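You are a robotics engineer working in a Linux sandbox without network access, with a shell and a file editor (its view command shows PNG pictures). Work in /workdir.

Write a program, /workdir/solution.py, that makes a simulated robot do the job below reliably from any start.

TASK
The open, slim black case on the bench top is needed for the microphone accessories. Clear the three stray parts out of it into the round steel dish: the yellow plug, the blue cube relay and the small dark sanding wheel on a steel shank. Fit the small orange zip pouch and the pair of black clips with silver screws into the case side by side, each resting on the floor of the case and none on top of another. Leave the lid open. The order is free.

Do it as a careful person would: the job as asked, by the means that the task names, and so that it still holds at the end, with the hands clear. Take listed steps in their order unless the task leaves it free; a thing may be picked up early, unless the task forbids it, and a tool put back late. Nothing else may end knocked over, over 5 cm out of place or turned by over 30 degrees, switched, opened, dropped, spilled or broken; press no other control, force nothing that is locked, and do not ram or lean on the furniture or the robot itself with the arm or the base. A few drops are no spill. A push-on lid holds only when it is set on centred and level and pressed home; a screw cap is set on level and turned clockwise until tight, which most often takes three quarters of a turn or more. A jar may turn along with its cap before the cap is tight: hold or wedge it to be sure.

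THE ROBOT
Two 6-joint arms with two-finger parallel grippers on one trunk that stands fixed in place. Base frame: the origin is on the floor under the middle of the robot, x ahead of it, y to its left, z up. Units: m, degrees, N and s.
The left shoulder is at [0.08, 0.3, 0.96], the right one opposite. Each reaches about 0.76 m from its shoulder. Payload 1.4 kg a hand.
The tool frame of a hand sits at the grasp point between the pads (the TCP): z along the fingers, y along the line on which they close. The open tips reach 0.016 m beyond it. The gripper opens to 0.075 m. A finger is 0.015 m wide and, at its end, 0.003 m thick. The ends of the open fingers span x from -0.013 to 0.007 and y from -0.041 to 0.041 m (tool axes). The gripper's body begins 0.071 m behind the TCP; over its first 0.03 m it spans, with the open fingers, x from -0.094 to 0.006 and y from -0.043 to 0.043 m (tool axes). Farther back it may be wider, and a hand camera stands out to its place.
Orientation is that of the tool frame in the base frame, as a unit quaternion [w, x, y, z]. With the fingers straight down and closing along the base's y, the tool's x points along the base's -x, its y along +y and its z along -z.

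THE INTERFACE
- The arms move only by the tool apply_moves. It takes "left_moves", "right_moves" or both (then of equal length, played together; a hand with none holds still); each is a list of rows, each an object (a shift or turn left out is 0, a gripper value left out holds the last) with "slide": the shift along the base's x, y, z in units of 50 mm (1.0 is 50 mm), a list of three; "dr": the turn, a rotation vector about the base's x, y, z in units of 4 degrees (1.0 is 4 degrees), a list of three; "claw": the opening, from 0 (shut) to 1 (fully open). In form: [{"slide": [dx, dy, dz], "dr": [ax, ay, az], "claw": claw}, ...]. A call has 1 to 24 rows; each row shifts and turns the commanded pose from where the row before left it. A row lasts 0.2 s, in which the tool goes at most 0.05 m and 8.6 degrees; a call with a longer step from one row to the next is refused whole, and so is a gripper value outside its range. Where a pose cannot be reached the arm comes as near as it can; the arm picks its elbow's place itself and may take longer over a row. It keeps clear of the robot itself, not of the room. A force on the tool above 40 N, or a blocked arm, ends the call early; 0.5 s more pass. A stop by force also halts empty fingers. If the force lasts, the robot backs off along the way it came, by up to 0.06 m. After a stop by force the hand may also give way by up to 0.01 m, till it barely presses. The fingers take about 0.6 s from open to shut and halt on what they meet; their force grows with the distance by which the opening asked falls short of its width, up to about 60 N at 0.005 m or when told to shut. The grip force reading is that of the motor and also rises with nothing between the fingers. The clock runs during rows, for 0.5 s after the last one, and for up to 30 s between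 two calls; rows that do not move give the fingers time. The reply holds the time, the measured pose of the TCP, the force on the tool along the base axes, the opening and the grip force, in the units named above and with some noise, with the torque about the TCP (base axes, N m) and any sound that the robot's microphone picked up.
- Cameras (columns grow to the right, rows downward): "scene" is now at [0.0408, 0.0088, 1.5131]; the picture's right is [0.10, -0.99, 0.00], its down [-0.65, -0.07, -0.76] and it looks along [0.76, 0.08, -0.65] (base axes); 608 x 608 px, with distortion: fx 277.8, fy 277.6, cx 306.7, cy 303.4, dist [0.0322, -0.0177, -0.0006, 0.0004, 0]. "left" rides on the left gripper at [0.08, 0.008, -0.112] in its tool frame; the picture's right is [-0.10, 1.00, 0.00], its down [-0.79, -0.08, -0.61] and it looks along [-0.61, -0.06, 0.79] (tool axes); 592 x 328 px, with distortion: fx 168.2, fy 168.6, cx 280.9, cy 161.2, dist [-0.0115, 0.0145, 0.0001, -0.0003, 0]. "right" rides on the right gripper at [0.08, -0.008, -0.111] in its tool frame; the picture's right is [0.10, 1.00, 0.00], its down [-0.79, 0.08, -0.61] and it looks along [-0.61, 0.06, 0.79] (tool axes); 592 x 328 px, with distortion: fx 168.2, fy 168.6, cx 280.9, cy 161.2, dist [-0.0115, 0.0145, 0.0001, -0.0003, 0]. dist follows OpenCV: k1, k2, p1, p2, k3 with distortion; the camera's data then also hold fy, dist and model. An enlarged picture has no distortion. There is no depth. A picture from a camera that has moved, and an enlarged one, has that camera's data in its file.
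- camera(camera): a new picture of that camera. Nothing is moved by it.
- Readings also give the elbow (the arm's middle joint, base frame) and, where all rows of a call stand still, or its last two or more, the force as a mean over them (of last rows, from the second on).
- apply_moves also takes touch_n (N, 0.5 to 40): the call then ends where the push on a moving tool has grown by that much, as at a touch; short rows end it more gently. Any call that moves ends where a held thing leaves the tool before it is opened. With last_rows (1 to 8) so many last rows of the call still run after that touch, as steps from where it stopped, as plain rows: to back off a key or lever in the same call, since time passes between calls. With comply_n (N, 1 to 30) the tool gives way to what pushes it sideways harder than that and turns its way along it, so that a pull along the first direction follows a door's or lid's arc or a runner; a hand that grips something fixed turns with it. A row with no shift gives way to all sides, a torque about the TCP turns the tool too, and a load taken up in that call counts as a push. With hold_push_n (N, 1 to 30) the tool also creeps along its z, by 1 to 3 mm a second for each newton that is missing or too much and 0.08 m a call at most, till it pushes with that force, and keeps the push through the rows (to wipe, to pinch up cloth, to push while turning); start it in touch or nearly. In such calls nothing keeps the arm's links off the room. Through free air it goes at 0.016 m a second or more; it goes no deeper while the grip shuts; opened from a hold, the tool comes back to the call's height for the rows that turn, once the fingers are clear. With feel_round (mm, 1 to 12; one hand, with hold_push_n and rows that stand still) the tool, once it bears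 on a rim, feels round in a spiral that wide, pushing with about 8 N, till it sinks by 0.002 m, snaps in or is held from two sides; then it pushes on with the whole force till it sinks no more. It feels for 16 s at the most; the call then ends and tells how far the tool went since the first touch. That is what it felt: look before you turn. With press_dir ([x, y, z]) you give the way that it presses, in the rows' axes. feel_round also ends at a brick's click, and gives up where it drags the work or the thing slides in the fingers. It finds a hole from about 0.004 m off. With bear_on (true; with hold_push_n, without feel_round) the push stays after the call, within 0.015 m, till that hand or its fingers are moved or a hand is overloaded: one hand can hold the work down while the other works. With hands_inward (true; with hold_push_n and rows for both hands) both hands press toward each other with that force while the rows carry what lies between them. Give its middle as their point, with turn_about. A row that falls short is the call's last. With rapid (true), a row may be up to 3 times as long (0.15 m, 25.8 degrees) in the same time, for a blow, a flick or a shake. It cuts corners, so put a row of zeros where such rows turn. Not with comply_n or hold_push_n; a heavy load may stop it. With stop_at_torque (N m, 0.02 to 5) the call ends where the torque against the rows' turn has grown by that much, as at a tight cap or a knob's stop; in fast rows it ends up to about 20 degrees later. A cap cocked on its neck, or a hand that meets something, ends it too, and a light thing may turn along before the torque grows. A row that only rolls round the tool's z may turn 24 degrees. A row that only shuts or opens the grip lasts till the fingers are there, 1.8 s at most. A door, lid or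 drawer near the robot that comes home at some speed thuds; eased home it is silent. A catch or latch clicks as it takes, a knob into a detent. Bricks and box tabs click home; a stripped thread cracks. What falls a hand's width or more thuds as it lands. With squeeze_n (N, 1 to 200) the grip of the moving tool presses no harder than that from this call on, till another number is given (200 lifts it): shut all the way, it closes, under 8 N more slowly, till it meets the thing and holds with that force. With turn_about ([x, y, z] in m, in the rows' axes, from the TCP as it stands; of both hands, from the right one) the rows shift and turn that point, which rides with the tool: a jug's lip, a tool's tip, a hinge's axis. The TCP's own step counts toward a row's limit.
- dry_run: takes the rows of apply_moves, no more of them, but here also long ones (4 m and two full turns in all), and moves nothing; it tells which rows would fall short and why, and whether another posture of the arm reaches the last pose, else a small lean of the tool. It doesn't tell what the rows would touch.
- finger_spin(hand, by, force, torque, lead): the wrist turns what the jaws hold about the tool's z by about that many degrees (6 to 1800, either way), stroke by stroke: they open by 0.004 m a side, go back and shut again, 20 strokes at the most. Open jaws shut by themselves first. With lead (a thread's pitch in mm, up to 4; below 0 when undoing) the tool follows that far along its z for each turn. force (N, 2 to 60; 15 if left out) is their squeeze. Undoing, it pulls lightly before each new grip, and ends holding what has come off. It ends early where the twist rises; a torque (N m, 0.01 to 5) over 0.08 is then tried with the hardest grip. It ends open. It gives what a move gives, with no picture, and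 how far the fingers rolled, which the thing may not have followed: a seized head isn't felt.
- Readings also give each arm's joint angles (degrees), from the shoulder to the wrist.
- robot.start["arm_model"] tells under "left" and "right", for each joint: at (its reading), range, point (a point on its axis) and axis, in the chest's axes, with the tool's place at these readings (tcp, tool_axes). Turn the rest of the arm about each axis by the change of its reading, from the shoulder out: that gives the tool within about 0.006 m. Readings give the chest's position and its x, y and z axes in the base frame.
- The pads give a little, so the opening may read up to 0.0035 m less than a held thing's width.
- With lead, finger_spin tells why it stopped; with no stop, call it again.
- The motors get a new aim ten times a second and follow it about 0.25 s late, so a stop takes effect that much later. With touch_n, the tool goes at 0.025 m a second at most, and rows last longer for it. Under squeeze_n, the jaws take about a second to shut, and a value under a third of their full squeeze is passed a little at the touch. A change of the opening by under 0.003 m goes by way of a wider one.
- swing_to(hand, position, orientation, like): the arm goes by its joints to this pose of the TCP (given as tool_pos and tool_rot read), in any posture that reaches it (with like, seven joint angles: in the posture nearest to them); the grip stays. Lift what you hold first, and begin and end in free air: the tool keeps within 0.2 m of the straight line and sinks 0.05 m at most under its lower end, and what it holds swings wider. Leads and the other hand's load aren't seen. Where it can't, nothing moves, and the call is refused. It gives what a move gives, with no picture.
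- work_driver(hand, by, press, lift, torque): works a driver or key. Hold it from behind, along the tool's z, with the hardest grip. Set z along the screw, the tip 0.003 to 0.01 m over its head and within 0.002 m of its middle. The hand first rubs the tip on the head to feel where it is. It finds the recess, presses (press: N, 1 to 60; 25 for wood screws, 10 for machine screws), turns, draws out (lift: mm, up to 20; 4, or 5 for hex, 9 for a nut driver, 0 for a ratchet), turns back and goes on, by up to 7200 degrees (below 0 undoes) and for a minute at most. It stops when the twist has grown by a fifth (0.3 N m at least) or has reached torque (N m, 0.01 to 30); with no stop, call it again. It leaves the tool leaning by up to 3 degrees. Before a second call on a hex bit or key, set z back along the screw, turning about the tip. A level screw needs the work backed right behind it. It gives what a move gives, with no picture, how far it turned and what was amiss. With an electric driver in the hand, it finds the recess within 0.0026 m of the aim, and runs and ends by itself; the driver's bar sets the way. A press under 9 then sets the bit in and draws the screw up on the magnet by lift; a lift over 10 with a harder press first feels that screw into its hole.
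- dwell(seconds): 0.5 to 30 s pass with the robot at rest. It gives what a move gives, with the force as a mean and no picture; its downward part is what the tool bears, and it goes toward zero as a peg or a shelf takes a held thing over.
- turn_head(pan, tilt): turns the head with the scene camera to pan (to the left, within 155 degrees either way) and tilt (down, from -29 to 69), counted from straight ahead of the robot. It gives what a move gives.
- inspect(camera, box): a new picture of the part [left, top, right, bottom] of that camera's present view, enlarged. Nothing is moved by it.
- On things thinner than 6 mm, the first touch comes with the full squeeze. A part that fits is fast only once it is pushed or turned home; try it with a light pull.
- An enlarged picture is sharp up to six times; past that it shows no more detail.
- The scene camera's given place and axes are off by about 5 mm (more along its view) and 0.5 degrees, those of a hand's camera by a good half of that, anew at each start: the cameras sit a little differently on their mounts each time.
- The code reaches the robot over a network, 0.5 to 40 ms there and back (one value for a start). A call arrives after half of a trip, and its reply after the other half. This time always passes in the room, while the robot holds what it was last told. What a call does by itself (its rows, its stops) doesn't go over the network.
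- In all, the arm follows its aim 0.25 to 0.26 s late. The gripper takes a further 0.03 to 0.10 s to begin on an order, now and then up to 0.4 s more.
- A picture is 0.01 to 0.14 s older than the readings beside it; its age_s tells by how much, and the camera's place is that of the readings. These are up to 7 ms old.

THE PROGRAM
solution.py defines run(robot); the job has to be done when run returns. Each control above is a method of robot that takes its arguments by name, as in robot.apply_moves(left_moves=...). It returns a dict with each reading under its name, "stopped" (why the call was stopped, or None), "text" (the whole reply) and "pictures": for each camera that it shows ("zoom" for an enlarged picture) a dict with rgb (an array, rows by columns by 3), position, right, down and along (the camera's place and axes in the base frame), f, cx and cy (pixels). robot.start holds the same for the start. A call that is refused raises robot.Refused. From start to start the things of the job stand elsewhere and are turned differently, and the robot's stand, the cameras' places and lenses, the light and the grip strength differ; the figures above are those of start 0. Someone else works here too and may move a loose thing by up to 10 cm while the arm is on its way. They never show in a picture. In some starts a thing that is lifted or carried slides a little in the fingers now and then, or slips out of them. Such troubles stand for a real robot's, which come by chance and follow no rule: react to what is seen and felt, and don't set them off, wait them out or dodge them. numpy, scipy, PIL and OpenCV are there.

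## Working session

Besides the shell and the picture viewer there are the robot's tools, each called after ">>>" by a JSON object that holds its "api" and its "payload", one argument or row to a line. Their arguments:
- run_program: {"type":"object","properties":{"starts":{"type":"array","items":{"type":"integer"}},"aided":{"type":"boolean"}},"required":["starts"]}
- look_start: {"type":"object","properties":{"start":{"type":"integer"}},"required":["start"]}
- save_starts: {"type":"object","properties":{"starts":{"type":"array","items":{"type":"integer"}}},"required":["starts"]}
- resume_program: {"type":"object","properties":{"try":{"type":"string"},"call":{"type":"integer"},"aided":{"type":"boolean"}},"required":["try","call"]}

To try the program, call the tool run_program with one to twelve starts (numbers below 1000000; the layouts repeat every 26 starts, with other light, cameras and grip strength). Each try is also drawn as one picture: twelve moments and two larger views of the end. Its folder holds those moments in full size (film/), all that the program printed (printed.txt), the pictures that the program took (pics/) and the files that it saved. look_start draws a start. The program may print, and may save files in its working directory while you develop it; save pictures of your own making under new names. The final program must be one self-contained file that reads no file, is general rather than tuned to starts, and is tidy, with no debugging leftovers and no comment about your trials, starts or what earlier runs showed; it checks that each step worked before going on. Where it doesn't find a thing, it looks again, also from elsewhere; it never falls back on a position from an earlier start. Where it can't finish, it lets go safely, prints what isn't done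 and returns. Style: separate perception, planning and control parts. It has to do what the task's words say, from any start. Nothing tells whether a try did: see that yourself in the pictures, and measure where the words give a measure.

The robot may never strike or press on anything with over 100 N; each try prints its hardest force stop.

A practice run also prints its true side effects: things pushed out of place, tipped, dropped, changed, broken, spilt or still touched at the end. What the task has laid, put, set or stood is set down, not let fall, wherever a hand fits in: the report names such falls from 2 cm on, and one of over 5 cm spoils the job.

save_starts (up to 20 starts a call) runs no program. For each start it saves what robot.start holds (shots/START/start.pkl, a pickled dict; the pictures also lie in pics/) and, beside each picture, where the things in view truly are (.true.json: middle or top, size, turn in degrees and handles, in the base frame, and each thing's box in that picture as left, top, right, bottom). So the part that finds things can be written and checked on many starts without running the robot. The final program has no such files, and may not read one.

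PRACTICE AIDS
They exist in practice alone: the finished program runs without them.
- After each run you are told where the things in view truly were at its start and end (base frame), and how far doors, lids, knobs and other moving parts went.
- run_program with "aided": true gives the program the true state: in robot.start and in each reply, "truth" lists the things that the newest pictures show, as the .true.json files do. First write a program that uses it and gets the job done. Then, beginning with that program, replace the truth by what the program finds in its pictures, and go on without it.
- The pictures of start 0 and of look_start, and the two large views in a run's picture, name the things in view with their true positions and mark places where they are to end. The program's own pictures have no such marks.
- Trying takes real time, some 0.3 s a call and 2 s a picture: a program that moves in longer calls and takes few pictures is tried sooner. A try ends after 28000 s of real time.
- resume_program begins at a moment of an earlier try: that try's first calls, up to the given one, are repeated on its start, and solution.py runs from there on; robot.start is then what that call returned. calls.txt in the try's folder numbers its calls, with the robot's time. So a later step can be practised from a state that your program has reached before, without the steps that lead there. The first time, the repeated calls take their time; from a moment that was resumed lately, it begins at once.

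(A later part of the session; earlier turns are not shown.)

```bash
cd /workdir; cat > tab.py <<'E'
import json,pickle,sys
for s in range(40):
    d=pickle.load(open(f'shots/{s}/start.pkl','rb'))
    T={}
    for c in ('scene','left','right'):
        for t in json.load(open(f'shots/{s}/pics/000_{c}.true.json'))['things']:
            T[(t['name'],tuple(t.get('centre',t.get('top'))))]=t
    print('==',s,d['head pan, tilt'],d['chest position'],d['left_tool_pos'],d['right_tool_pos'],d['pictures']['scene']['position'])
    for k,t in sorted(T.items()):
        if k[1][2]>0.7 and t['name'] in('flap wheel','steel parts dish','relay','power connector','zip pouch','microphone case','microphone clip','microphone case lid'):
            print('   ',t['name'],k[1],t.get('size'),t.get('yaw'),t.get('foot_top_z'),t.get('now',''))
E
python3 tab.py | head -290; python3 -c "
import pickle
d=pickle.load(open('shots/0/start.pkl','rb'))
for k,v in d.items():
    if k!='pictures': print(k,v)
print({k:(v if k!='rgb' else v.shape) for k,v in d['pictures']['scene'].items()})
"
```

```text
== 0 [5.8, 40.6] [-0.0, 0.0001, 0.9599] [0.3972, 0.3, 0.8847] [0.3964, -0.3017, 0.8844] [0.0408 0.0088 1.5131]
    flap wheel (0.64, 0.123, 0.865) [0.075, 0.022, 0.022] -90.0 [0.854, 0.876] 
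    microphone case (0.665, 0.2, 0.854) [0.24, 0.095] -91.0 None 
    microphone case (0.665, 0.2, 0.855) [0.27, 0.125, 0.03] -91.0 [0.84, 0.87] 
    microphone case lid (0.755, 0.198, 0.929) None None None 100.0
    microphone clip (0.485, 0.189, 0.853) [0.06, 0.026, 0.026] 117.0 [0.84, 0.866] 
    microphone clip (0.486, 0.08, 0.853) [0.06, 0.026, 0.026] 148.0 [0.84, 0.866] 
    power connector (0.64, 0.245, 0.861) [0.036, 0.026, 0.014] -90.0 [0.854, 0.868] 
    relay (0.64, 0.19, 0.867) [0.028, 0.028, 0.026] -90.0 [0.854, 0.88] 
    steel parts dish (0.636, -0.134, 0.861) [0.15, 0.146, 0.042] 65.0 [0.84, 0.882] 
    zip pouch (0.501, 0.299, 0.851) [0.1, 0.04, 0.022] 20.0 [0.84, 0.862] 
== 1 [11.2, 54.4] [0.0001, -0.0002, 0.96] [0.3963, 0.3007, 0.8842] [0.398, -0.3008, 0.8844] [0.0273 0.0145 1.4935]
    flap wheel (0.64, 0.173, 0.865) [0.075, 0.022, 0.022] -90.0 [0.854, 0.876] 
    microphone case (0.665, 0.25, 0.854) [0.24, 0.095] -91.0 None 
    microphone case (0.665, 0.25, 0.855) [0.27, 0.125, 0.03] -91.0 [0.84, 0.87] 
    microphone case lid (0.755, 0.248, 0.929) None None None 100.0
    microphone clip (0.504, 0.232, 0.853) [0.06, 0.026, 0.026] -26.0 [0.84, 0.866] 
    microphone clip (0.531, 0.137, 0.853) [0.06, 0.026, 0.026] 35.0 [0.84, 0.866] 
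    power connector (0.64, 0.295, 0.861) [0.036, 0.026, 0.014] -90.0 [0.854, 0.868] 
    relay (0.64, 0.24, 0.867) [0.028, 0.028, 0.026] -90.0 [0.854, 0.88] 
    steel parts dish (0.573, -0.122, 0.861) [0.15, 0.146, 0.042] -179.0 [0.84, 0.882] 
    zip pouch (0.508, 0.346, 0.851) [0.1, 0.04, 0.022] 82.0 [0.84, 0.862] 
== 2 [7.4, 59.1] [-0.0, -0.0003, 0.96] [0.3982, 0.3007, 0.8853] [0.3974, -0.3007, 0.8845] [0.0229 0.0089 1.4876]
    flap wheel (0.64, 0.123, 0.865) [0.075, 0.022, 0.022] -90.0 [0.854, 0.876] 
    microphone case (0.665, 0.2, 0.854) [0.24, 0.095] -91.0 None 
    microphone case (0.665, 0.2, 0.855) [0.27, 0.125, 0.03] -91.0 [0.84, 0.87] 
    microphone case lid (0.755, 0.198, 0.929) None None None 100.0
    microphone clip (0.488, 0.09, 0.853) [0.06, 0.026, 0.026] -9.0 [0.84, 0.866] 
    microphone clip (0.489, 0.182, 0.853) [0.06, 0.026, 0.026] -27.0 [0.84, 0.866] 
    power connector (0.64, 0.245, 0.861) [0.036, 0.026, 0.014] -90.0 [0.854, 0.868] 
    relay (0.64, 0.19, 0.867) [0.028, 0.028, 0.026] -90.0 [0.854, 0.88] 
    steel parts dish (0.586, -0.128, 0.861) [0.15, 0.146, 0.042] -17.0 [0.84, 0.882] 
    zip pouch (0.506, 0.288, 0.851) [0.1, 0.04, 0.022] 164.0 [0.84, 0.862] 
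== 3 [7.3, 49.7] [0.0, 0.0001, 0.96] [0.397, 0.3007, 0.8863] [0.3978, -0.2998, 0.8853] [0.0329 0.0101 1.4997]
    flap wheel (0.62, 0.171, 0.864) [0.075, 0.022, 0.022] -93.0 [0.85, 0.879] 
    microphone case (0.654, 0.247, 0.854) [0.24, 0.095] -94.0 None 
    microphone case (0.654, 0.247, 0.855) [0.27, 0.125, 0.03] -94.0 [0.84, 0.87] 
    microphone case lid (0.744, 0.24, 0.929) None None None 99.8
    microphone clip (0.506, 0.164, 0.853) [0.06, 0.026, 0.026] -59.0 [0.84, 0.866] 
    microphone clip (0.511, 0.246, 0.853) [0.06, 0.026, 0.026] -45.0 [0.84, 0.866] 
    power connector (0.632, 0.293, 0.861) [0.036, 0.026, 0.014] -93.0 [0.854, 0.868] 
    relay (0.629, 0.239, 0.867) [0.028, 0.028, 0.026] -93.0 [0.854, 0.88] 
    steel parts dish (0.513, -0.004, 0.861) [0.15, 0.146, 0.042] 177.0 [0.84, 0.882] 
    zip pouch (0.51, 0.34, 0.851) [0.1, 0.04, 0.022] 159.0 [0.84, 0.862] 
== 4 [12.2, 45.0] [0.0002, -0.0001, 0.9599] [0.3975, 0.2999, 0.8844] [0.3964, -0.3009, 0.8844] [0.0359 0.0177 1.5065]
    flap wheel (0.64, 0.123, 0.865) [0.075, 0.022, 0.022] -90.0 [0.854, 0.876] 
    microphone case (0.665, 0.2, 0.854) [0.24, 0.095] -91.0 None 
    microphone case (0.665, 0.2, 0.855) [0.27, 0.125, 0.03] -91.0 [0.84, 0.87] 
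    microphone case lid (0.755, 0.198, 0.929) None None None 100.0
    microphone clip (0.493, 0.22, 0.853) [0.06, 0.026, 0.026] -153.0 [0.84, 0.866] 
    microphone clip (0.503, 0.082, 0.853) [0.06, 0.026, 0.026] -176.0 [0.84, 0.866] 
    power connector (0.64, 0.245, 0.861) [0.036, 0.026, 0.014] -90.0 [0.854, 0.868] 
    relay (0.64, 0.19, 0.867) [0.028, 0.028, 0.026] -90.0 [0.854, 0.88] 
    steel parts dish (0.606, -0.058, 0.861) [0.15, 0.146, 0.042] 7.0 [0.84, 0.882] 
    zip pouch (0.542, 0.323, 0.851) [0.1, 0.04, 0.022] 97.0 [0.84, 0.862] 
== 5 [6.5, 60.1] [0.0001, -0.0, 0.96] [0.3986, 0.3026, 0.8851] [0.3983, -0.3031, 0.8843] [0.0219 0.0077 1.4864]
    microphone case (0.669, 0.083, 0.855) [0.27, 0.125, 0.03] 92.0 [0.84, 0.87] 
    microphone case lid (0.579, 0.079, 0.929) None None None 100.0
    microphone clip (0.513, 0.113, 0.853) [0.06, 0.026, 0.026] 168.0 [0.84, 0.866] 
    microphone clip (0.528, 0.017, 0.853) [0.06, 0.026, 0.026] -165.0 [0.84, 0.866] 
    power connector (0.697, 0.04, 0.861) [0.036, 0.026, 0.014] 93.0 [0.854, 0.868] 
    steel parts dish (0.57, -0.178, 0.861) [0.15, 0.146, 0.042] -36.0 [0.84, 0.882] 
    zip pouch (0.501, 0.241, 0.851) [0.1, 0.04, 0.022] -28.0 [0.84, 0.862] 
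    zip pouch (0.79, 0.48, 0.866) [0.2, 0.06, 0.025] -88.0 [0.854, 0.879] 
== 6 [10.8, 45.2] [-0.0001, -0.0001, 0.9599] [0.3968, 0.2987, 0.8851] [0.3973, -0.3029, 0.8844] [0.0362 0.0157 1.5062]
    flap wheel (0.64, 0.173, 0.865) [0.075, 0.022, 0.022] -90.0 [0.854, 0.876] 
    microphone case (0.665, 0.25, 0.854) [0.24, 0.095] -91.0 None 
    microphone case (0.665, 0.25, 0.855) [0.27, 0.125, 0.03] -91.0 [0.84, 0.87] 
    microphone case lid (0.755, 0.248, 0.929) None None None 100.0
    microphone clip (0.54, 0.21, 0.853) [0.06, 0.026, 0.026] -1.0 [0.84, 0.866] 
    microphone clip (0.553, 0.126, 0.853) [0.06, 0.026, 0.026] 15.0 [0.84, 0.866] 
    power connector (0.64, 0.295, 0.861) [0.036, 0.026, 0.014] -90.0 [0.854, 0.868] 
    relay (0.64, 0.24, 0.867) [0.028, 0.028, 0.026] -90.0 [0.854, 0.88] 
    steel parts dish (0.593, -0.043, 0.861) [0.15, 0.146, 0.042] 134.0 [0.84, 0.882] 
    zip pouch (0.516, 0.374, 0.851) [0.1, 0.04, 0.022] 43.0 [0.84, 0.862] 
== 7 [3.2, 55.5] [0.0001, 0.0004, 0.9601] [0.3971, 0.3031, 0.8865] [0.398, -0.2997, 0.8854] [0.0275 0.0041 1.4921]
    flap wheel (0.64, 0.073, 0.865) [0.075, 0.022, 0.022] -90.0 [0.854, 0.876] 
    microphone case (0.665, 0.15, 0.854) [0.24, 0.095] -91.0 None 
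    microphone case (0.665, 0.15, 0.855) [0.27, 0.125, 0.03] -91.0 [0.84, 0.87] 
    microphone case lid (0.755, 0.148, 0.929) None None None 100.0
    microphone clip (0.496, 0.121, 0.853) [0.06, 0.026, 0.026] -8.0 [0.84, 0.866] 
    microphone clip (0.534, 0.057, 0.853) [0.06, 0.026, 0.026] 120.0 [0.84, 0.866] 
    power connector (0.64, 0.195, 0.861) [0.036, 0.026, 0.014] -90.0 [0.854, 0.868] 
    relay (0.64, 0.14, 0.867) [0.028, 0.028, 0.026] -90.0 [0.854, 0.88] 
    steel parts dish (0.538, -0.138, 0.861) [0.15, 0.146, 0.042] -93.0 [0.84, 0.882] 
    zip pouch (0.473, 0.242, 0.851) [0.1, 0.04, 0.022] 89.0 [0.84, 0.862] 
== 8 [5.4, 49.4] [0.0001, 0.0, 0.9601] [0.3978, 0.2994, 0.8853] [0.3968, -0.3004, 0.8844] [0.0335 0.0075 1.5002]
    flap wheel (0.64, 0.123, 0.865) [0.075, 0.022, 0.022] -90.0 [0.854, 0.876] 
    microphone case (0.665, 0.2, 0.854) [0.24, 0.095] -91.0 None 
    microphone case (0.665, 0.2, 0.855) [0.27, 0.125, 0.03] -91.0 [0.84, 0.87] 
    microphone case lid (0.755, 0.198, 0.929) None None None 100.0
    microphone clip (0.49, 0.183, 0.853) [0.06, 0.026, 0.026] -9.0 [0.84, 0.866] 
    microphone clip (0.548, 0.083, 0.853) [0.06, 0.026, 0.026] -107.0 [0.84, 0.866] 
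    power connector (0.64, 0.245, 0.861) [0.036, 0.026, 0.014] -90.0 [0.854, 0.868] 
    relay (0.64, 0.19, 0.867) [0.028, 0.028, 0.026] -90.0 [0.854, 0.88] 
    steel parts dish (0.546, -0.169, 0.861) [0.15, 0.146, 0.042] 175.0 [0.84, 0.882] 
    zip pouch (0.539, 0.295, 0.851) [0.1, 0.04, 0.022] 129.0 [0.84, 0.862] 
== 9 [1.6, 48.3] [0.0001, 0.0001, 0.9601] [0.3939, 0.2996, 0.8917] [0.3989, -0.3, 0.8848] [0.0348 0.0022 1.5018]
    flap wheel (0.64, 0.123, 0.865) [0.075, 0.022, 0.022] -90.0 [0.854, 0.876] 
    microphone case (0.665, 0.2, 0.854) [0.24, 0.095] -91.0 None 
    microphone case (0.665, 0.2, 0.855) [0.27, 0.125, 0.03] -91.0 [0.84, 0.87] 
    microphone case lid (0.755, 0.198, 0.929) None None None 100.0
    microphone clip (0.517, 0.077, 0.853) [0.06, 0.026, 0.026] 168.0 [0.84, 0.866] 
    microphone clip (0.541, 0.2, 0.853) [0.06, 0.026, 0.026] 33.0 [0.84, 0.866] 
    power connector (0.64, 0.245, 0.861) [0.036, 0.026, 0.014] -90.0 [0.854, 0.868] 
    relay (0.64, 0.19, 0.867) [0.028, 0.028, 0.026] -90.0 [0.854, 0.88] 
    steel parts dish (0.596, -0.174, 0.861) [0.15, 0.146, 0.042] 147.0 [0.84, 0.882] 
    zip pouch (0.514, 0.298, 0.851) [0.1, 0.04, 0.022] -160.0 [0.84, 0.862] 
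== 10 [7.6, 50.8] [0.0002, 0.0001, 0.9601] [0.3973, 0.2978, 0.8858] [0.3969, -0.2997, 0.8845] [0.0318 0.0104 1.4983]
    microphone case (0.635, 0.206, 0.855) [0.27, 0.125, 0.03] 98.0 [0.84, 0.87] 
    microphone case lid (0.546, 0.194, 0.929) None None None 100.0
    microphone clip (0.481, 0.175, 0.853) [0.06, 0.026, 0.026] -74.0 [0.84, 0.866] 
    microphone clip (0.489, 0.097, 0.853) [0.06, 0.026, 0.026] 162.0 [0.84, 0.866] 
    power connector (0.667, 0.165, 0.861) [0.036, 0.026, 0.014] 99.0 [0.854, 0.868] 
    steel parts dish (0.616, -0.104, 0.861) [0.15, 0.146, 0.042] 104.0 [0.84, 0.882] 
    zip pouch (0.487, 0.33, 0.851) [0.1, 0.04, 0.022] -112.0 [0.84, 0.862] 
== 11 [10.2, 47.9] [0.0, -0.0001, 0.9599] [0.3957, 0.2973, 0.888] [0.3946, -0.2975, 0.884] [0.034  0.0144 1.5024]
    flap wheel (0.64, 0.123, 0.865) [0.075, 0.022, 0.022] -90.0 [0.854, 0.876] 
    microphone case (0.665, 0.2, 0.854) [0.24, 0.095] -91.0 None 
    microphone case (0.665, 0.2, 0.855) [0.27, 0.125, 0.03] -91.0 [0.84, 0.87] 
    microphone case lid (0.755, 0.198, 0.929) None None None 100.0
    microphone clip (0.542, 0.123, 0.853) [0.06, 0.026, 0.026] 43.0 [0.84, 0.866] 
    microphone clip (0.552, 0.2, 0.853) [0.06, 0.026, 0.026] -87.0 [0.84, 0.866] 
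    power connector (0.64, 0.245, 0.861) [0.036, 0.026, 0.014] -90.0 [0.854, 0.868] 
    relay (0.64, 0.19, 0.867) [0.028, 0.028, 0.026] -90.0 [0.854, 0.88] 
    steel parts dish (0.569, -0.171, 0.861) [0.15, 0.146, 0.042] 148.0 [0.84, 0.882] 
    zip pouch (0.49, 0.319, 0.851) [0.1, 0.04, 0.022] 100.0 [0.84, 0.862] 
== 12 [12.4, 44.7] [-0.0, -0.0001, 0.96] [0.3977, 0.3007, 0.8849] [0.3967, -0.3028, 0.8842] [0.0362 0.0181 1.5071]
    flap wheel (0.64, 0.173, 0.865) [0.075, 0.022, 0.022] -90.0 [0.854, 0.876] 
    microphone case (0.665, 0.25, 0.854) [0.24, 0.095] -91.0 None 
    microphone case (0.665, 0.25, 0.855) [0.27, 0.125, 0.03] -91.0 [0.84, 0.87] 
    microphone case lid (0.755, 0.248, 0.929) None None None 100.0
    microphone clip (0.468, 0.233, 0.853) [0.06, 0.026, 0.026] -88.0 [0.84, 0.866] 
    microphone clip (0.492, 0.157, 0.853) [0.06, 0.026, 0.026] -12.0 [0.84, 0.866] 
    power connector (0.64, 0.295, 0.861) [0.036, 0.026, 0.014] -90.0 [0.854, 0.868] 
    relay (0.64, 0.24, 0.867) [0.028, 0.028, 0.026] -90.0 [0.854, 0.88] 
    steel parts dish (0.608, -0.101, 0.861) [0.15, 0.146, 0.042] 11.0 [0.84, 0.882] 
    zip pouch (0.5, 0.362, 0.851) [0.1, 0.04, 0.022] 93.0 [0.84, 0.862] 
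== 13 [10.8, 50.7] [-0.0, -0.0001, 0.96] [0.3972, 0.3009, 0.8844] [0.3936, -0.3026, 0.8845] [0.0312 0.0147 1.4984]
    flap wheel (0.771, 0.208, 0.865) [0.075, 0.022, 0.022] -6.0 [0.854, 0.876] 
    microphone case (0.696, 0.241, 0.854) [0.24, 0.095] -7.0 None 
    microphone case (0.696, 0.241, 0.855) [0.27, 0.125, 0.03] -7.0 [0.84, 0.87] 
    microphone case lid (0.707, 0.331, 0.929) None None None 100.0
    microphone clip (0.477, 0.198, 0.853) [0.06, 0.026, 0.026] 62.0 [0.84, 0.866] 
    microphone clip (0.522, 0.118, 0.853) [0.06, 0.026, 0.026] 175.0 [0.84, 0.866] 
    power connector (0.649, 0.221, 0.861) [0.036, 0.026, 0.014] -6.0 [0.854, 0.868] 
    relay (0.703, 0.215, 0.867) [0.028, 0.028, 0.026] -6.0 [0.854, 0.88] 
    steel parts dish (0.629, -0.013, 0.861) [0.15, 0.146, 0.042] -6.0 [0.84, 0.882] 
    zip pouch (0.503, 0.309, 0.851) [0.1, 0.04, 0.022] 78.0 [0.84, 0.862] 
== 14 [15.3, 46.8] [-0.0001, 0.0001, 0.9601] [0.3973, 0.3019, 0.8854] [0.3968, -0.3002, 0.8846] [0.0333 0.0217 1.504 ]
    flap wheel (0.609, 0.082, 0.865) [0.075, 0.022, 0.022] -91.0 [0.854, 0.876] 
    microphone case (0.635, 0.159, 0.854) [0.24, 0.095] -92.0 None 
    microphone case (0.635, 0.159, 0.855) [0.27, 0.125, 0.03] -92.0 [0.84, 0.87] 
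    microphone case lid (0.725, 0.156, 0.929) None None None 100.0
    microphone clip (0.484, 0.147, 0.853) [0.06, 0.026, 0.026] -22.0 [0.84, 0.866] 
    microphone clip (0.498, 0.075, 0.853) [0.06, 0.026, 0.026] 78.0 [0.84, 0.866] 
    power connector (0.611, 0.204, 0.861) [0.036, 0.026, 0.014] -91.0 [0.854, 0.868] 
    relay (0.61, 0.149, 0.867) [0.028, 0.028, 0.026] -91.0 [0.854, 0.88] 
    steel parts dish (0.629, -0.112, 0.861) [0.15, 0.146, 0.042] -83.0 [0.84, 0.882] 
    zip pouch (0.519, 0.271, 0.851) [0.1, 0.04, 0.022] 70.0 [0.84, 0.862] 
== 15 [12.8, 52.4] [-0.0001, -0.0001, 0.9599] [0.3975, 0.3014, 0.8847] [0.3973, -0.2977, 0.883] [0.029  0.017  1.4961]
    flap wheel (0.679, 0.244, 0.865) [0.075, 0.022, 0.022] 80.0 [0.854, 0.876] 
    microphone case (0.641, 0.172, 0.854) [0.24, 0.095] 79.0 None 
    microphone case (0.641, 0.172, 0.855) [0.27, 0.125, 0.03] 79.0 [0.84, 0.87] 
    microphone case lid (0.552, 0.189, 0.929) None None None 100.0
    microphone clip (0.481, 0.188, 0.853) [0.06, 0.026, 0.026] 131.0 [0.84, 0.866] 
    microphone clip (0.496, 0.08, 0.853) [0.06, 0.026, 0.026] -156.0 [0.84, 0.866] 
    power connector (0.658, 0.123, 0.861) [0.036, 0.026, 0.014] 80.0 [0.854, 0.868] 
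    relay (0.667, 0.178, 0.867) [0.028, 0.028, 0.026] 80.0 [0.854, 0.88] 
    steel parts dish (0.637, -0.103, 0.861) [0.15, 0.146, 0.042] 14.0 [0.84, 0.882] 
    zip pouch (0.505, 0.302, 0.851) [0.1, 0.04, 0.022] -104.0 [0.84, 0.862] 
== 16 [10.9, 39.9] [0.0001, -0.0001, 0.96] [0.3986, 0.3009, 0.8842] [0.3975, -0.3002, 0.8843] [0.0402 0.0166 1.5141]
    flap wheel (0.64, 0.123, 0.865) [0.075, 0.022, 0.022] -90.0 [0.854, 0.876] 
    microphone case (0.665, 0.2, 0.854) [0.24, 0.095] -91.0 None 
    microphone case (0.665, 0.2, 0.855) [0.27, 0.125, 0.03] -91.0 [0.84, 0.87] 
    microphone case lid (0.755, 0.198, 0.929) None None None 100.0
    microphone clip (0.492, 0.097, 0.853) [0.06, 0.026, 0.026] 60.0 [0.84, 0.866] 
    microphone clip (0.521, 0.183, 0.853) [0.06, 0.026, 0.026] -21.0 [0.84, 0.866] 
    power connector (0.64, 0.245, 0.861) [0.036, 0.026, 0.014] -90.0 [0.854, 0.868] 
    relay (0.64, 0.19, 0.867) [0.028, 0.028, 0.026] -90.0 [0.854, 0.88] 
    steel parts dish (0.591, -0.076, 0.861) [0.15, 0.146, 0.042] -61.0 [0.84, 0.882] 
    zip pouch (0.502, 0.328, 0.851) [0.1, 0.04, 0.022] 87.0 [0.84, 0.862] 
== 17 [17.2, 47.9] [-0.0001, -0.0001, 0.96] [0.3968, 0.3013, 0.8865] [0.3975, -0.3006, 0.8855] [0.0316 0.024  1.5022]
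    flap wheel (0.632, 0.111, 0.865) [0.075, 0.022, 0.022] -81.0 [0.854, 0.876] 
    microphone case (0.645, 0.191, 0.854) [0.24, 0.095] -82.0 None 
    microphone case (0.645, 0.191, 0.855) [0.27, 0.125, 0.03] -82.0 [0.84, 0.87] 
    microphone case lid (0.734, 0.203, 0.929) None None None 100.0
    microphone clip (0.501, 0.197, 0.853) [0.06, 0.026, 0.026] -157.0 [0.84, 0.866] 
    microphone clip (0.53, 0.104, 0.853) [0.06, 0.026, 0.026] 111.0 [0.84, 0.866] 
    power connector (0.613, 0.232, 0.861) [0.036, 0.026, 0.014] -81.0 [0.854, 0.868] 
    relay (0.622, 0.177, 0.867) [0.028, 0.028, 0.026] -81.0 [0.854, 0.88] 
    steel parts dish (0.616, -0.064, 0.861) [0.15, 0.146, 0.042] -113.0 [0.84, 0.882] 
    zip pouch (0.494, 0.287, 0.851) [0.1, 0.04, 0.022] -8.0 [0.84, 0.862] 
== 18 [-2.3, 43.5] [0.0001, 0.0001, 0.96] [0.3974, 0.3031, 0.8868] [0.3979, -0.3002, 0.8856] [ 0.0389 -0.0034  1.5087]
    flap wheel (0.64, 0.073, 0.865) [0.075, 0.022, 0.022] -90.0 [0.854, 0.876] 
    microphone case (0.665, 0.15, 0.854) [0.24, 0.095] -91.0 None 
    microphone case (0.665, 0.15, 0.855) [0.27, 0.125, 0.03] -91.0 [0.84, 0.87] 
    microphone case lid (0.755, 0.148, 0.929) None None None 100.0
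    microphone clip (0.525, 0.134, 0.853) [0.06, 0.026, 0.026] -111.0 [0.84, 0.866] 
    microphone clip (0.541, 0.068, 0.853) [0.06, 0.026, 0.026] 2.0 [0.84, 0.866] 
    power connector (0.64, 0.195, 0.861) [0.036, 0.026, 0.014] -90.0 [0.854, 0.868] 
    relay (0.64, 0.14, 0.867) [0.028, 0.028, 0.026] -90.0 [0.854, 0.88] 
    steel parts dish (0.629, -0.094, 0.861) [0.15, 0.146, 0.042] 82.0 [0.84, 0.882] 
    zip pouch (0.513, 0.226, 0.851) [0.1, 0.04, 0.022] 25.0 [0.84, 0.862] 
== 19 [18.8, 50.9] [0.0001, -0.0, 0.96] [0.3977, 0.2995, 0.8849] [0.3971, -0.3006, 0.8843] [0.0282 0.0252 1.4981]
    flap wheel (0.614, 0.15, 0.865) [0.075, 0.022, 0.022] -87.0 [0.854, 0.876] 
    microphone case (0.634, 0.229, 0.854) [0.24, 0.095] -88.0 None 
    microphone case (0.634, 0.229, 0.855) [0.27, 0.125, 0.03] -88.0 [0.84, 0.87] 
    microphone case lid (0.724, 0.233, 0.929) None None None 100.0
    microphone clip (0.481, 0.237, 0.853) [0.06, 0.026, 0.026] -146.0 [0.84, 0.866] 
    microphone clip (0.49, 0.141, 0.853) [0.06, 0.026, 0.026] -14.0 [0.84, 0.866] 
    power connector (0.606, 0.272, 0.861) [0.036, 0.026, 0.014] -87.0 [0.854, 0.868] 
    relay (0.61, 0.218, 0.867) [0.028, 0.028, 0.026] -87.0 [0.854, 0.88] 
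    steel parts dish (0.563, -0.063, 0.861) [0.15, 0.146, 0.042] -150.0 [0.84, 0.882] 
    zip pouch (0.494, 0.362, 0.851) [0.1, 0.04, 0.022] 67.0 [0.84, 0.862] 
== 20 [-1.5, 44.2] [0.0001, 0.0001, 0.9601] [0.3977, 0.3015, 0.8856] [0.398, -0.3011, 0.8844] [ 0.0384 -0.0022  1.5076]
    microphone case (0.651, 0.197, 0.855) [0.27, 0.125, 0.03] 99.0 [0.84, 0.87] 
    microphone case lid (0.562, 0.182, 0.929) None None None 100.0
    microphone clip (0.479, 0.22, 0.853) [0.06, 0.026, 0.026] 6.0 [0.84, 0.866] 
    microphone clip (0.504, 0.114, 0.853) [0.06, 0.026, 0.026] -29.0 [0.84, 0.866] 
    power connector (0.684, 0.157, 0.861) [0.036, 0.026, 0.014] 100.0 [0.854, 0.868] 
    steel parts dish (0.574, -0.152, 0.861) [0.15, 0.146, 0.042] -6.0 [0.84, 0.882] 
    zip pouch (0.5, 0.281, 0.851) [0.1, 0.04, 0.022] 13.0 [0.84, 0.862] 
== 21 [-5.9, 46.0] [0.0002, 0.0001, 0.9601] [0.3982, 0.3007, 0.8854] [0.3983, -0.3025, 0.8846] [ 0.0365 -0.0085  1.5051]
    flap wheel (0.64, 0.073, 0.865) [0.075, 0.022, 0.022] -90.0 [0.854, 0.876] 
    microphone case (0.665, 0.15, 0.854) [0.24, 0.095] -91.0 None 
    microphone case (0.665, 0.15, 0.855) [0.27, 0.125, 0.03] -91.0 [0.84, 0.87] 
    microphone case lid (0.755, 0.148, 0.929) None None None 100.0
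    microphone clip (0.549, 0.035, 0.853) [0.06, 0.026, 0.026] -166.0 [0.84, 0.866] 
    microphone clip (0.554, 0.165, 0.853) [0.06, 0.026, 0.026] -15.0 [0.84, 0.866] 
    power connector (0.64, 0.195, 0.861) [0.036, 0.026, 0.014] -90.0 [0.854, 0.868] 
    relay (0.64, 0.14, 0.867) [0.028, 0.028, 0.026] -90.0 [0.854, 0.88] 
    steel parts dish (0.525, -0.228, 0.861) [0.15, 0.146, 0.042] -1.0 [0.84, 0.882] 
    zip pouch (0.519, 0.238, 0.851) [0.1, 0.04, 0.022] 170.0 [0.84, 0.862] 
== 22 [16.5, 58.7] [-0.0001, -0.0, 0.96] [0.3983, 0.3001, 0.8852] [0.3958, -0.3011, 0.8845] [0.021  0.0199 1.4881]
    flap wheel (0.64, 0.173, 0.865) [0.075, 0.022, 0.022] -90.0 [0.854, 0.876] 
    microphone case (0.665, 0.25, 0.854) [0.24, 0.095] -91.0 None 
    microphone case (0.665, 0.25, 0.855) [0.27, 0.125, 0.03] -91.0 [0.84, 0.87] 
    microphone case lid (0.755, 0.248, 0.929) None None None 100.0
    microphone clip (0.54, 0.266, 0.853) [0.06, 0.026, 0.026] -34.0 [0.84, 0.866] 
    microphone clip (0.545, 0.175, 0.853) [0.06, 0.026, 0.026] -169.0 [0.84, 0.866] 
    power connector (0.64, 0.295, 0.861) [0.036, 0.026, 0.014] -90.0 [0.854, 0.868] 
    relay (0.64, 0.24, 0.867) [0.028, 0.028, 0.026] -90.0 [0.854, 0.88] 
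    steel parts dish (0.539, -0.019, 0.861) [0.15, 0.146, 0.042] 50.0 [0.84, 0.882] 
    zip pouch (0.526, 0.378, 0.851) [0.1, 0.04, 0.022] 112.0 [0.84, 0.862] 
== 23 [8.2, 54.7] [0.0002, 0.0002, 0.9599] [0.3997, 0.3026, 0.8853] [0.398, -0.3016, 0.8847] [0.0276 0.0106 1.493 ]
    flap wheel (0.64, 0.073, 0.865) [0.075, 0.022, 0.022] -90.0 [0.854, 0.876] 
    microphone case (0.665, 0.15, 0.854) [0.24, 0.095] -91.0 None 
    microphone case (0.665, 0.15, 0.855) [0.27, 0.125, 0.03] -91.0 [0.84, 0.87] 
    microphone case lid (0.755, 0.148, 0.929) None None None 100.0
    microphone clip (0.499, 0.134, 0.853) [0.06, 0.026, 0.026] -167.0 [0.84, 0.866] 
    microphone clip (0.503, 0.02, 0.853) [0.06, 0.026, 0.026] -63.0 [0.84, 0.866] 
    power connector (0.64, 0.195, 0.861) [0.036, 0.026, 0.014] -90.0 [0.854, 0.868] 
    relay (0.64, 0.14, 0.867) [0.028, 0.028, 0.026] -90.0 [0.854, 0.88] 
    steel parts dish (0.528, -0.195, 0.861) [0.15, 0.146, 0.042] 82.0 [0.84, 0.882] 
    zip pouch (0.514, 0.222, 0.851) [0.1, 0.04, 0.022] 167.0 [0.84, 0.862] 
== 24 [-1.7, 47.7] [0.0001, 0.0001, 0.9601] [0.3973, 0.3019, 0.8853] [0.3971, -0.3003, 0.8845] [ 0.0354 -0.0024  1.5026]
    flap wheel (0.774, 0.129, 0.865) [0.075, 0.022, 0.022] 4.0 [0.854, 0.876] 
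    microphone case (0.695, 0.148, 0.854) [0.24, 0.095] 3.0 None 
    microphone case (0.695, 0.148, 0.855) [0.27, 0.125, 0.03] 3.0 [0.84, 0.87] 
    microphone case lid (0.69, 0.238, 0.929) None None None 100.0
    microphone clip (0.484, 0.048, 0.853) [0.06, 0.026, 0.026] 163.0 [0.84, 0.866] 
    microphone clip (0.491, 0.145, 0.853) [0.06, 0.026, 0.026] -27.0 [0.84, 0.866] 
    power connector (0.652, 0.12, 0.861) [0.036, 0.026, 0.014] 4.0 [0.854, 0.868] 
    relay (0.707, 0.124, 0.867) [0.028, 0.028, 0.026] 4.0 [0.854, 0.88] 
    steel parts dish (0.609, -0.166, 0.861) [0.15, 0.146, 0.042] 132.0 [0.84, 0.882] 
    zip pouch (0.52, 0.25, 0.851) [0.1, 0.04, 0.022] -90.0 [0.84, 0.862] 
== 25 [11.6, 55.6] [0.0001, -0.0001, 0.9601] [0.3976, 0.2992, 0.8853] [0.3981, -0.2978, 0.8844] [0.026  0.0148 1.4918]
    flap wheel (0.774, 0.134, 0.865) [0.075, 0.022, 0.022] 2.0 [0.854, 0.876] 
    microphone case (0.696, 0.156, 0.854) [0.24, 0.095] 1.0 None 
    microphone case (0.696, 0.156, 0.855) [0.27, 0.125, 0.03] 1.0 [0.84, 0.87] 
    microphone case lid (0.694, 0.246, 0.929) None None None 100.0
    microphone clip (0.495, 0.219, 0.853) [0.06, 0.026, 0.026] 24.0 [0.84, 0.866] 
    microphone clip (0.496, 0.068, 0.853) [0.06, 0.026, 0.026] -25.0 [0.84, 0.866] 
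    power connector (0.652, 0.129, 0.861) [0.036, 0.026, 0.014] 2.0 [0.854, 0.868] 
    relay (0.707, 0.131, 0.867) [0.028, 0.028, 0.026] 2.0 [0.854, 0.88] 
    steel parts dish (0.537, -0.159, 0.861) [0.15, 0.146, 0.042] -168.0 [0.84, 0.882] 
    zip pouch (0.518, 0.314, 0.851) [0.1, 0.04, 0.022] 50.0 [0.84, 0.862] 
== 26 [6.0, 58.6] [-0.0001, 0.0001, 0.9601] [0.3974, 0.2996, 0.8851] [0.3965, -0.3018, 0.8843] [0.0237 0.0073 1.4882]
    flap wheel (0.64, 0.123, 0.865) [0.075, 0.022, 0.022] -90.0 [0.854, 0.876] 
    microphone case (0.665, 0.2, 0.854) [0.24, 0.095] -91.0 None 
    microphone case (0.665, 0.2, 0.855) [0.27, 0.125, 0.03] -91.0 [0.84, 0.87] 
    microphone case lid (0.755, 0.198, 0.929) None None None 100.0
    microphone clip (0.485, 0.189, 0.853) [0.06, 0.026, 0.026] 117.0 [0.84, 0.866] 
    microphone clip (0.486, 0.08, 0.853) [0.06, 0.026, 0.026] 148.0 [0.84, 0.866] 
    power connector (0.64, 0.245, 0.861) [0.036, 0.026, 0.014] -90.0 [0.854, 0.868] 
    relay (0.64, 0.19, 0.867) [0.028, 0.028, 0.026] -90.0 [0.854, 0.88] 
    steel parts dish (0.636, -0.134, 0.861) [0.15, 0.146, 0.042] 65.0 [0.84, 0.882] 
    zip pouch (0.501, 0.299, 0.851) [0.1, 0.04, 0.022] 20.0 [0.84, 0.862] 
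== 27 [5.2, 40.2] [0.0002, -0.0, 0.9601] [0.3964, 0.3015, 0.8846] [0.3977, -0.3007, 0.8844] [0.0412 0.0079 1.5137]
stopped None
text time: 0.0
left_tool_pos: [0.3972, 0.3, 0.8847]
left_tool_rot: [0.0, 0.005, 1.0, 0.004]
left_ft_force: [0.2, -1.3, -0.1]
left_torque: [0.01, 0.01, 0.02]
left_opening: 0.0752
left_grasp_force: 0.2
left_joint angles: [0.3, 26.8, 0.0, 93.2, 60.0, 90.4, -0.3]
left_elbow: [0.1972, 0.2995, 1.195]
right_tool_pos: [0.3964, -0.3017, 0.8844]
right_tool_rot: [-0.001, 0.001, 1.0, 0.001]
right_ft_force: [0.4, 0.3, 0.4]
right_torque: [0.01, -0.01, 0.01]
right_opening: 0.0754
right_grasp_force: 0.1
right_joint angles: [-0.3, 26.7, 0.0, 93.4, 59.9, 89.9, -0.2]
right_elbow: [0.199, -0.3025, 1.195]
chest position: [-0.0, 0.0001, 0.9599]
chest axes: [[1.0, 0.0, 0.0], [0.0, 1.0, 0.0], [0.0, 0.0, 1.0]]
head pan, tilt: [5.8, 40.6]
time 0.0
left_tool_pos [0.3972, 0.3, 0.8847]
left_tool_rot [0.0, 0.005, 1.0, 0.004]
left_ft_force [0.2, -1.3, -0.1]
left_torque [0.01, 0.01, 0.02]
left_opening 0.0752
left_grasp_force 0.2
left_joint angles [0.3, 26.8, 0.0, 93.2, 60.0, 90.4, -0.3]
left_elbow [0.1972, 0.2995, 1.195]
right_tool_pos [0.3964, -0.3017, 0.8844]
right_tool_rot [-0.001, 0.001, 1.0, 0.001]
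right_ft_force [0.4, 0.3, 0.4]
right_torque [0.01, -0.01, 0.01]
right_opening 0.0754
right_grasp_force 0.1
right_joint angles [-0.3, 26.7, 0.0, 93.4, 59.9, 89.9, -0.2]
right_elbow [0.199, -0.3025, 1.195]
chest position [-0.0, 0.0001, 0.9599]
chest axes [[1.0, 0.0, 0.0], [0.0, 1.0, 0.0], [0.0, 0.0, 1.0]]
head pan, tilt [5.8, 40.6]
arm_model {'left': {'at': [0.26, 26.79, 0.0, 93.21, 59.96, 90.42, -0.28], 'range': [[-148.0, 173.0], [-88.0, 118.0], [0.0, 0.0], [2.0, 175.0], [-88.0, 88.0], [2.0, 178.0], [-118.0, 118.0]], 'point': [[0.06, 0.3, -0.0409], [0.08, 0.2999, 0.0], [0.08, 0.2999, 0.0], [0.199, 0.2993, 0.2357], [0.4412, 0.2982, 0.1652], [0.4807, 0.2981, 0.0912], [0.4413, 0.2985, 0.0559]], 'axis': [[0.0, 0.0, -1.0], [0.0046, 1.0, 0.0], [0.0, 0.0, 0.0], [0.0046, 1.0, 0.0], [0.0046, 1.0, 0.0], [1.0, -0.0046, 0.0009], [-0.0009, -0.0074, 1.0]], 'slides': [False, False, False, False, False, False, False], 'tcp': [0.3974, 0.2999, -0.0752], 'tool_axes': [[-1.0, 0.0094, -0.0008], [0.0094, 0.9999, 0.0074], [0.0009, 0.0074, -1.0]]}, 'right': {'at': [-0.32, 26.73, 0.0, 93.4, 59.92, 89.91, -0.22], 'range': [[-148.0, 173.0], [-88.0, 118.0], [0.0, 0.0], [2.0, 175.0], [-88.0, 88.0], [2.0, 178.0], [-118.0, 118.0]], 'point': [[0.06, -0.3, -0.0409], [0.08, -0.3001, 0.0], [0.08, -0.3001, 0.0], [0.1987, -0.3007, 0.2358], [0.4408, -0.3021, 0.1647], [0.4802, -0.3023, 0.0907], [0.4407, -0.3021, 0.0554]], 'axis': [[0.0, 0.0, 1.0], [0.0056, 1.0, 0.0], [0.0, 0.0, 0.0], [0.0056, 1.0, 0.0], [0.0056, 1.0, 0.0], [-1.0, 0.0056, 0.0009], [-0.0009, 0.0016, -1.0]], 'slides': [False, False, False, False, False, False, False], 'tcp': [0.3965, -0.3018, -0.0756], 'tool_axes': [[-1.0, 0.0017, 0.0009], [0.0017, 1.0, 0.0016], [-0.0009, 0.0016, -1.0]]}}
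{'position': array([0.0408, 0.0088, 1.5131]), 'right': array([ 0.101 , -0.9949,  0.    ]), 'down': array([-0.6475, -0.0658, -0.7592]), 'along': array([ 0.7553,  0.0767, -0.6508]), 'f': 277.8, 'cx': 306.7, 'cy': 303.4, 'fy': 277.6, 'dist': array([ 0.0322, -0.0177, -0.0006,  0.0004,  0.    ]), 'model': 'radial', 'age_s': 0.035, 'rgb': (608, 608, 3)}Traceback (most recent call last):
  File "/workdir/tab.py", line 11, in <module>
    print('   ',t['name'],k[1],t.get('size'),t.get('yaw'),t.get('foot_top_z'),t.get('now',''))
    ~~~~~^^^^^^^^^^^^^^^^^^^^^^^^^^^^^^^^^^^^^^^^^^^^^^^^^^^^^^^^^^^^^^^^^^^^^^^^^^^^^^^^^^^^^
BrokenPipeError: [Errno 32] Broken pipe
```

```bash
cd /workdir; mkdir -p v; cat > mont.py <<'E'
import cv2,numpy as np,json
def tile(s):
    im=cv2.imread(f'shots/{s}/pics/000_scene.png')
    c=json.load(open(f'shots/{s}/pics/000_scene.json'))
    d=np.array([0.62,0.1,0.86])-c['position']
    u=c['cx']+c['f']*d@c['right']/(d@c['along']); v=c['cy']+c['f']*d@c['down']/(d@c['along'])
    u=int(u);v=int(v)
    t=cv2.resize(im[v-90:v+80,u-140:u+140],None,fx=2,fy=2,interpolation=cv2.INTER_CUBIC)
    cv2.putText(t,str(s),(5,20),0,0.7,(0,255,255),2)
    return t
for k,ss in enumerate([range(0,9),range(9,18),range(18,27)]):
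    T=[tile(s) for s in ss]
    cv2.imwrite(f'v/m{k}.png',np.vstack([np.hstack(T[i:i+3]) for i in (0,3,6)]))
E
python3 mont.py
```

```text
(no output)
```

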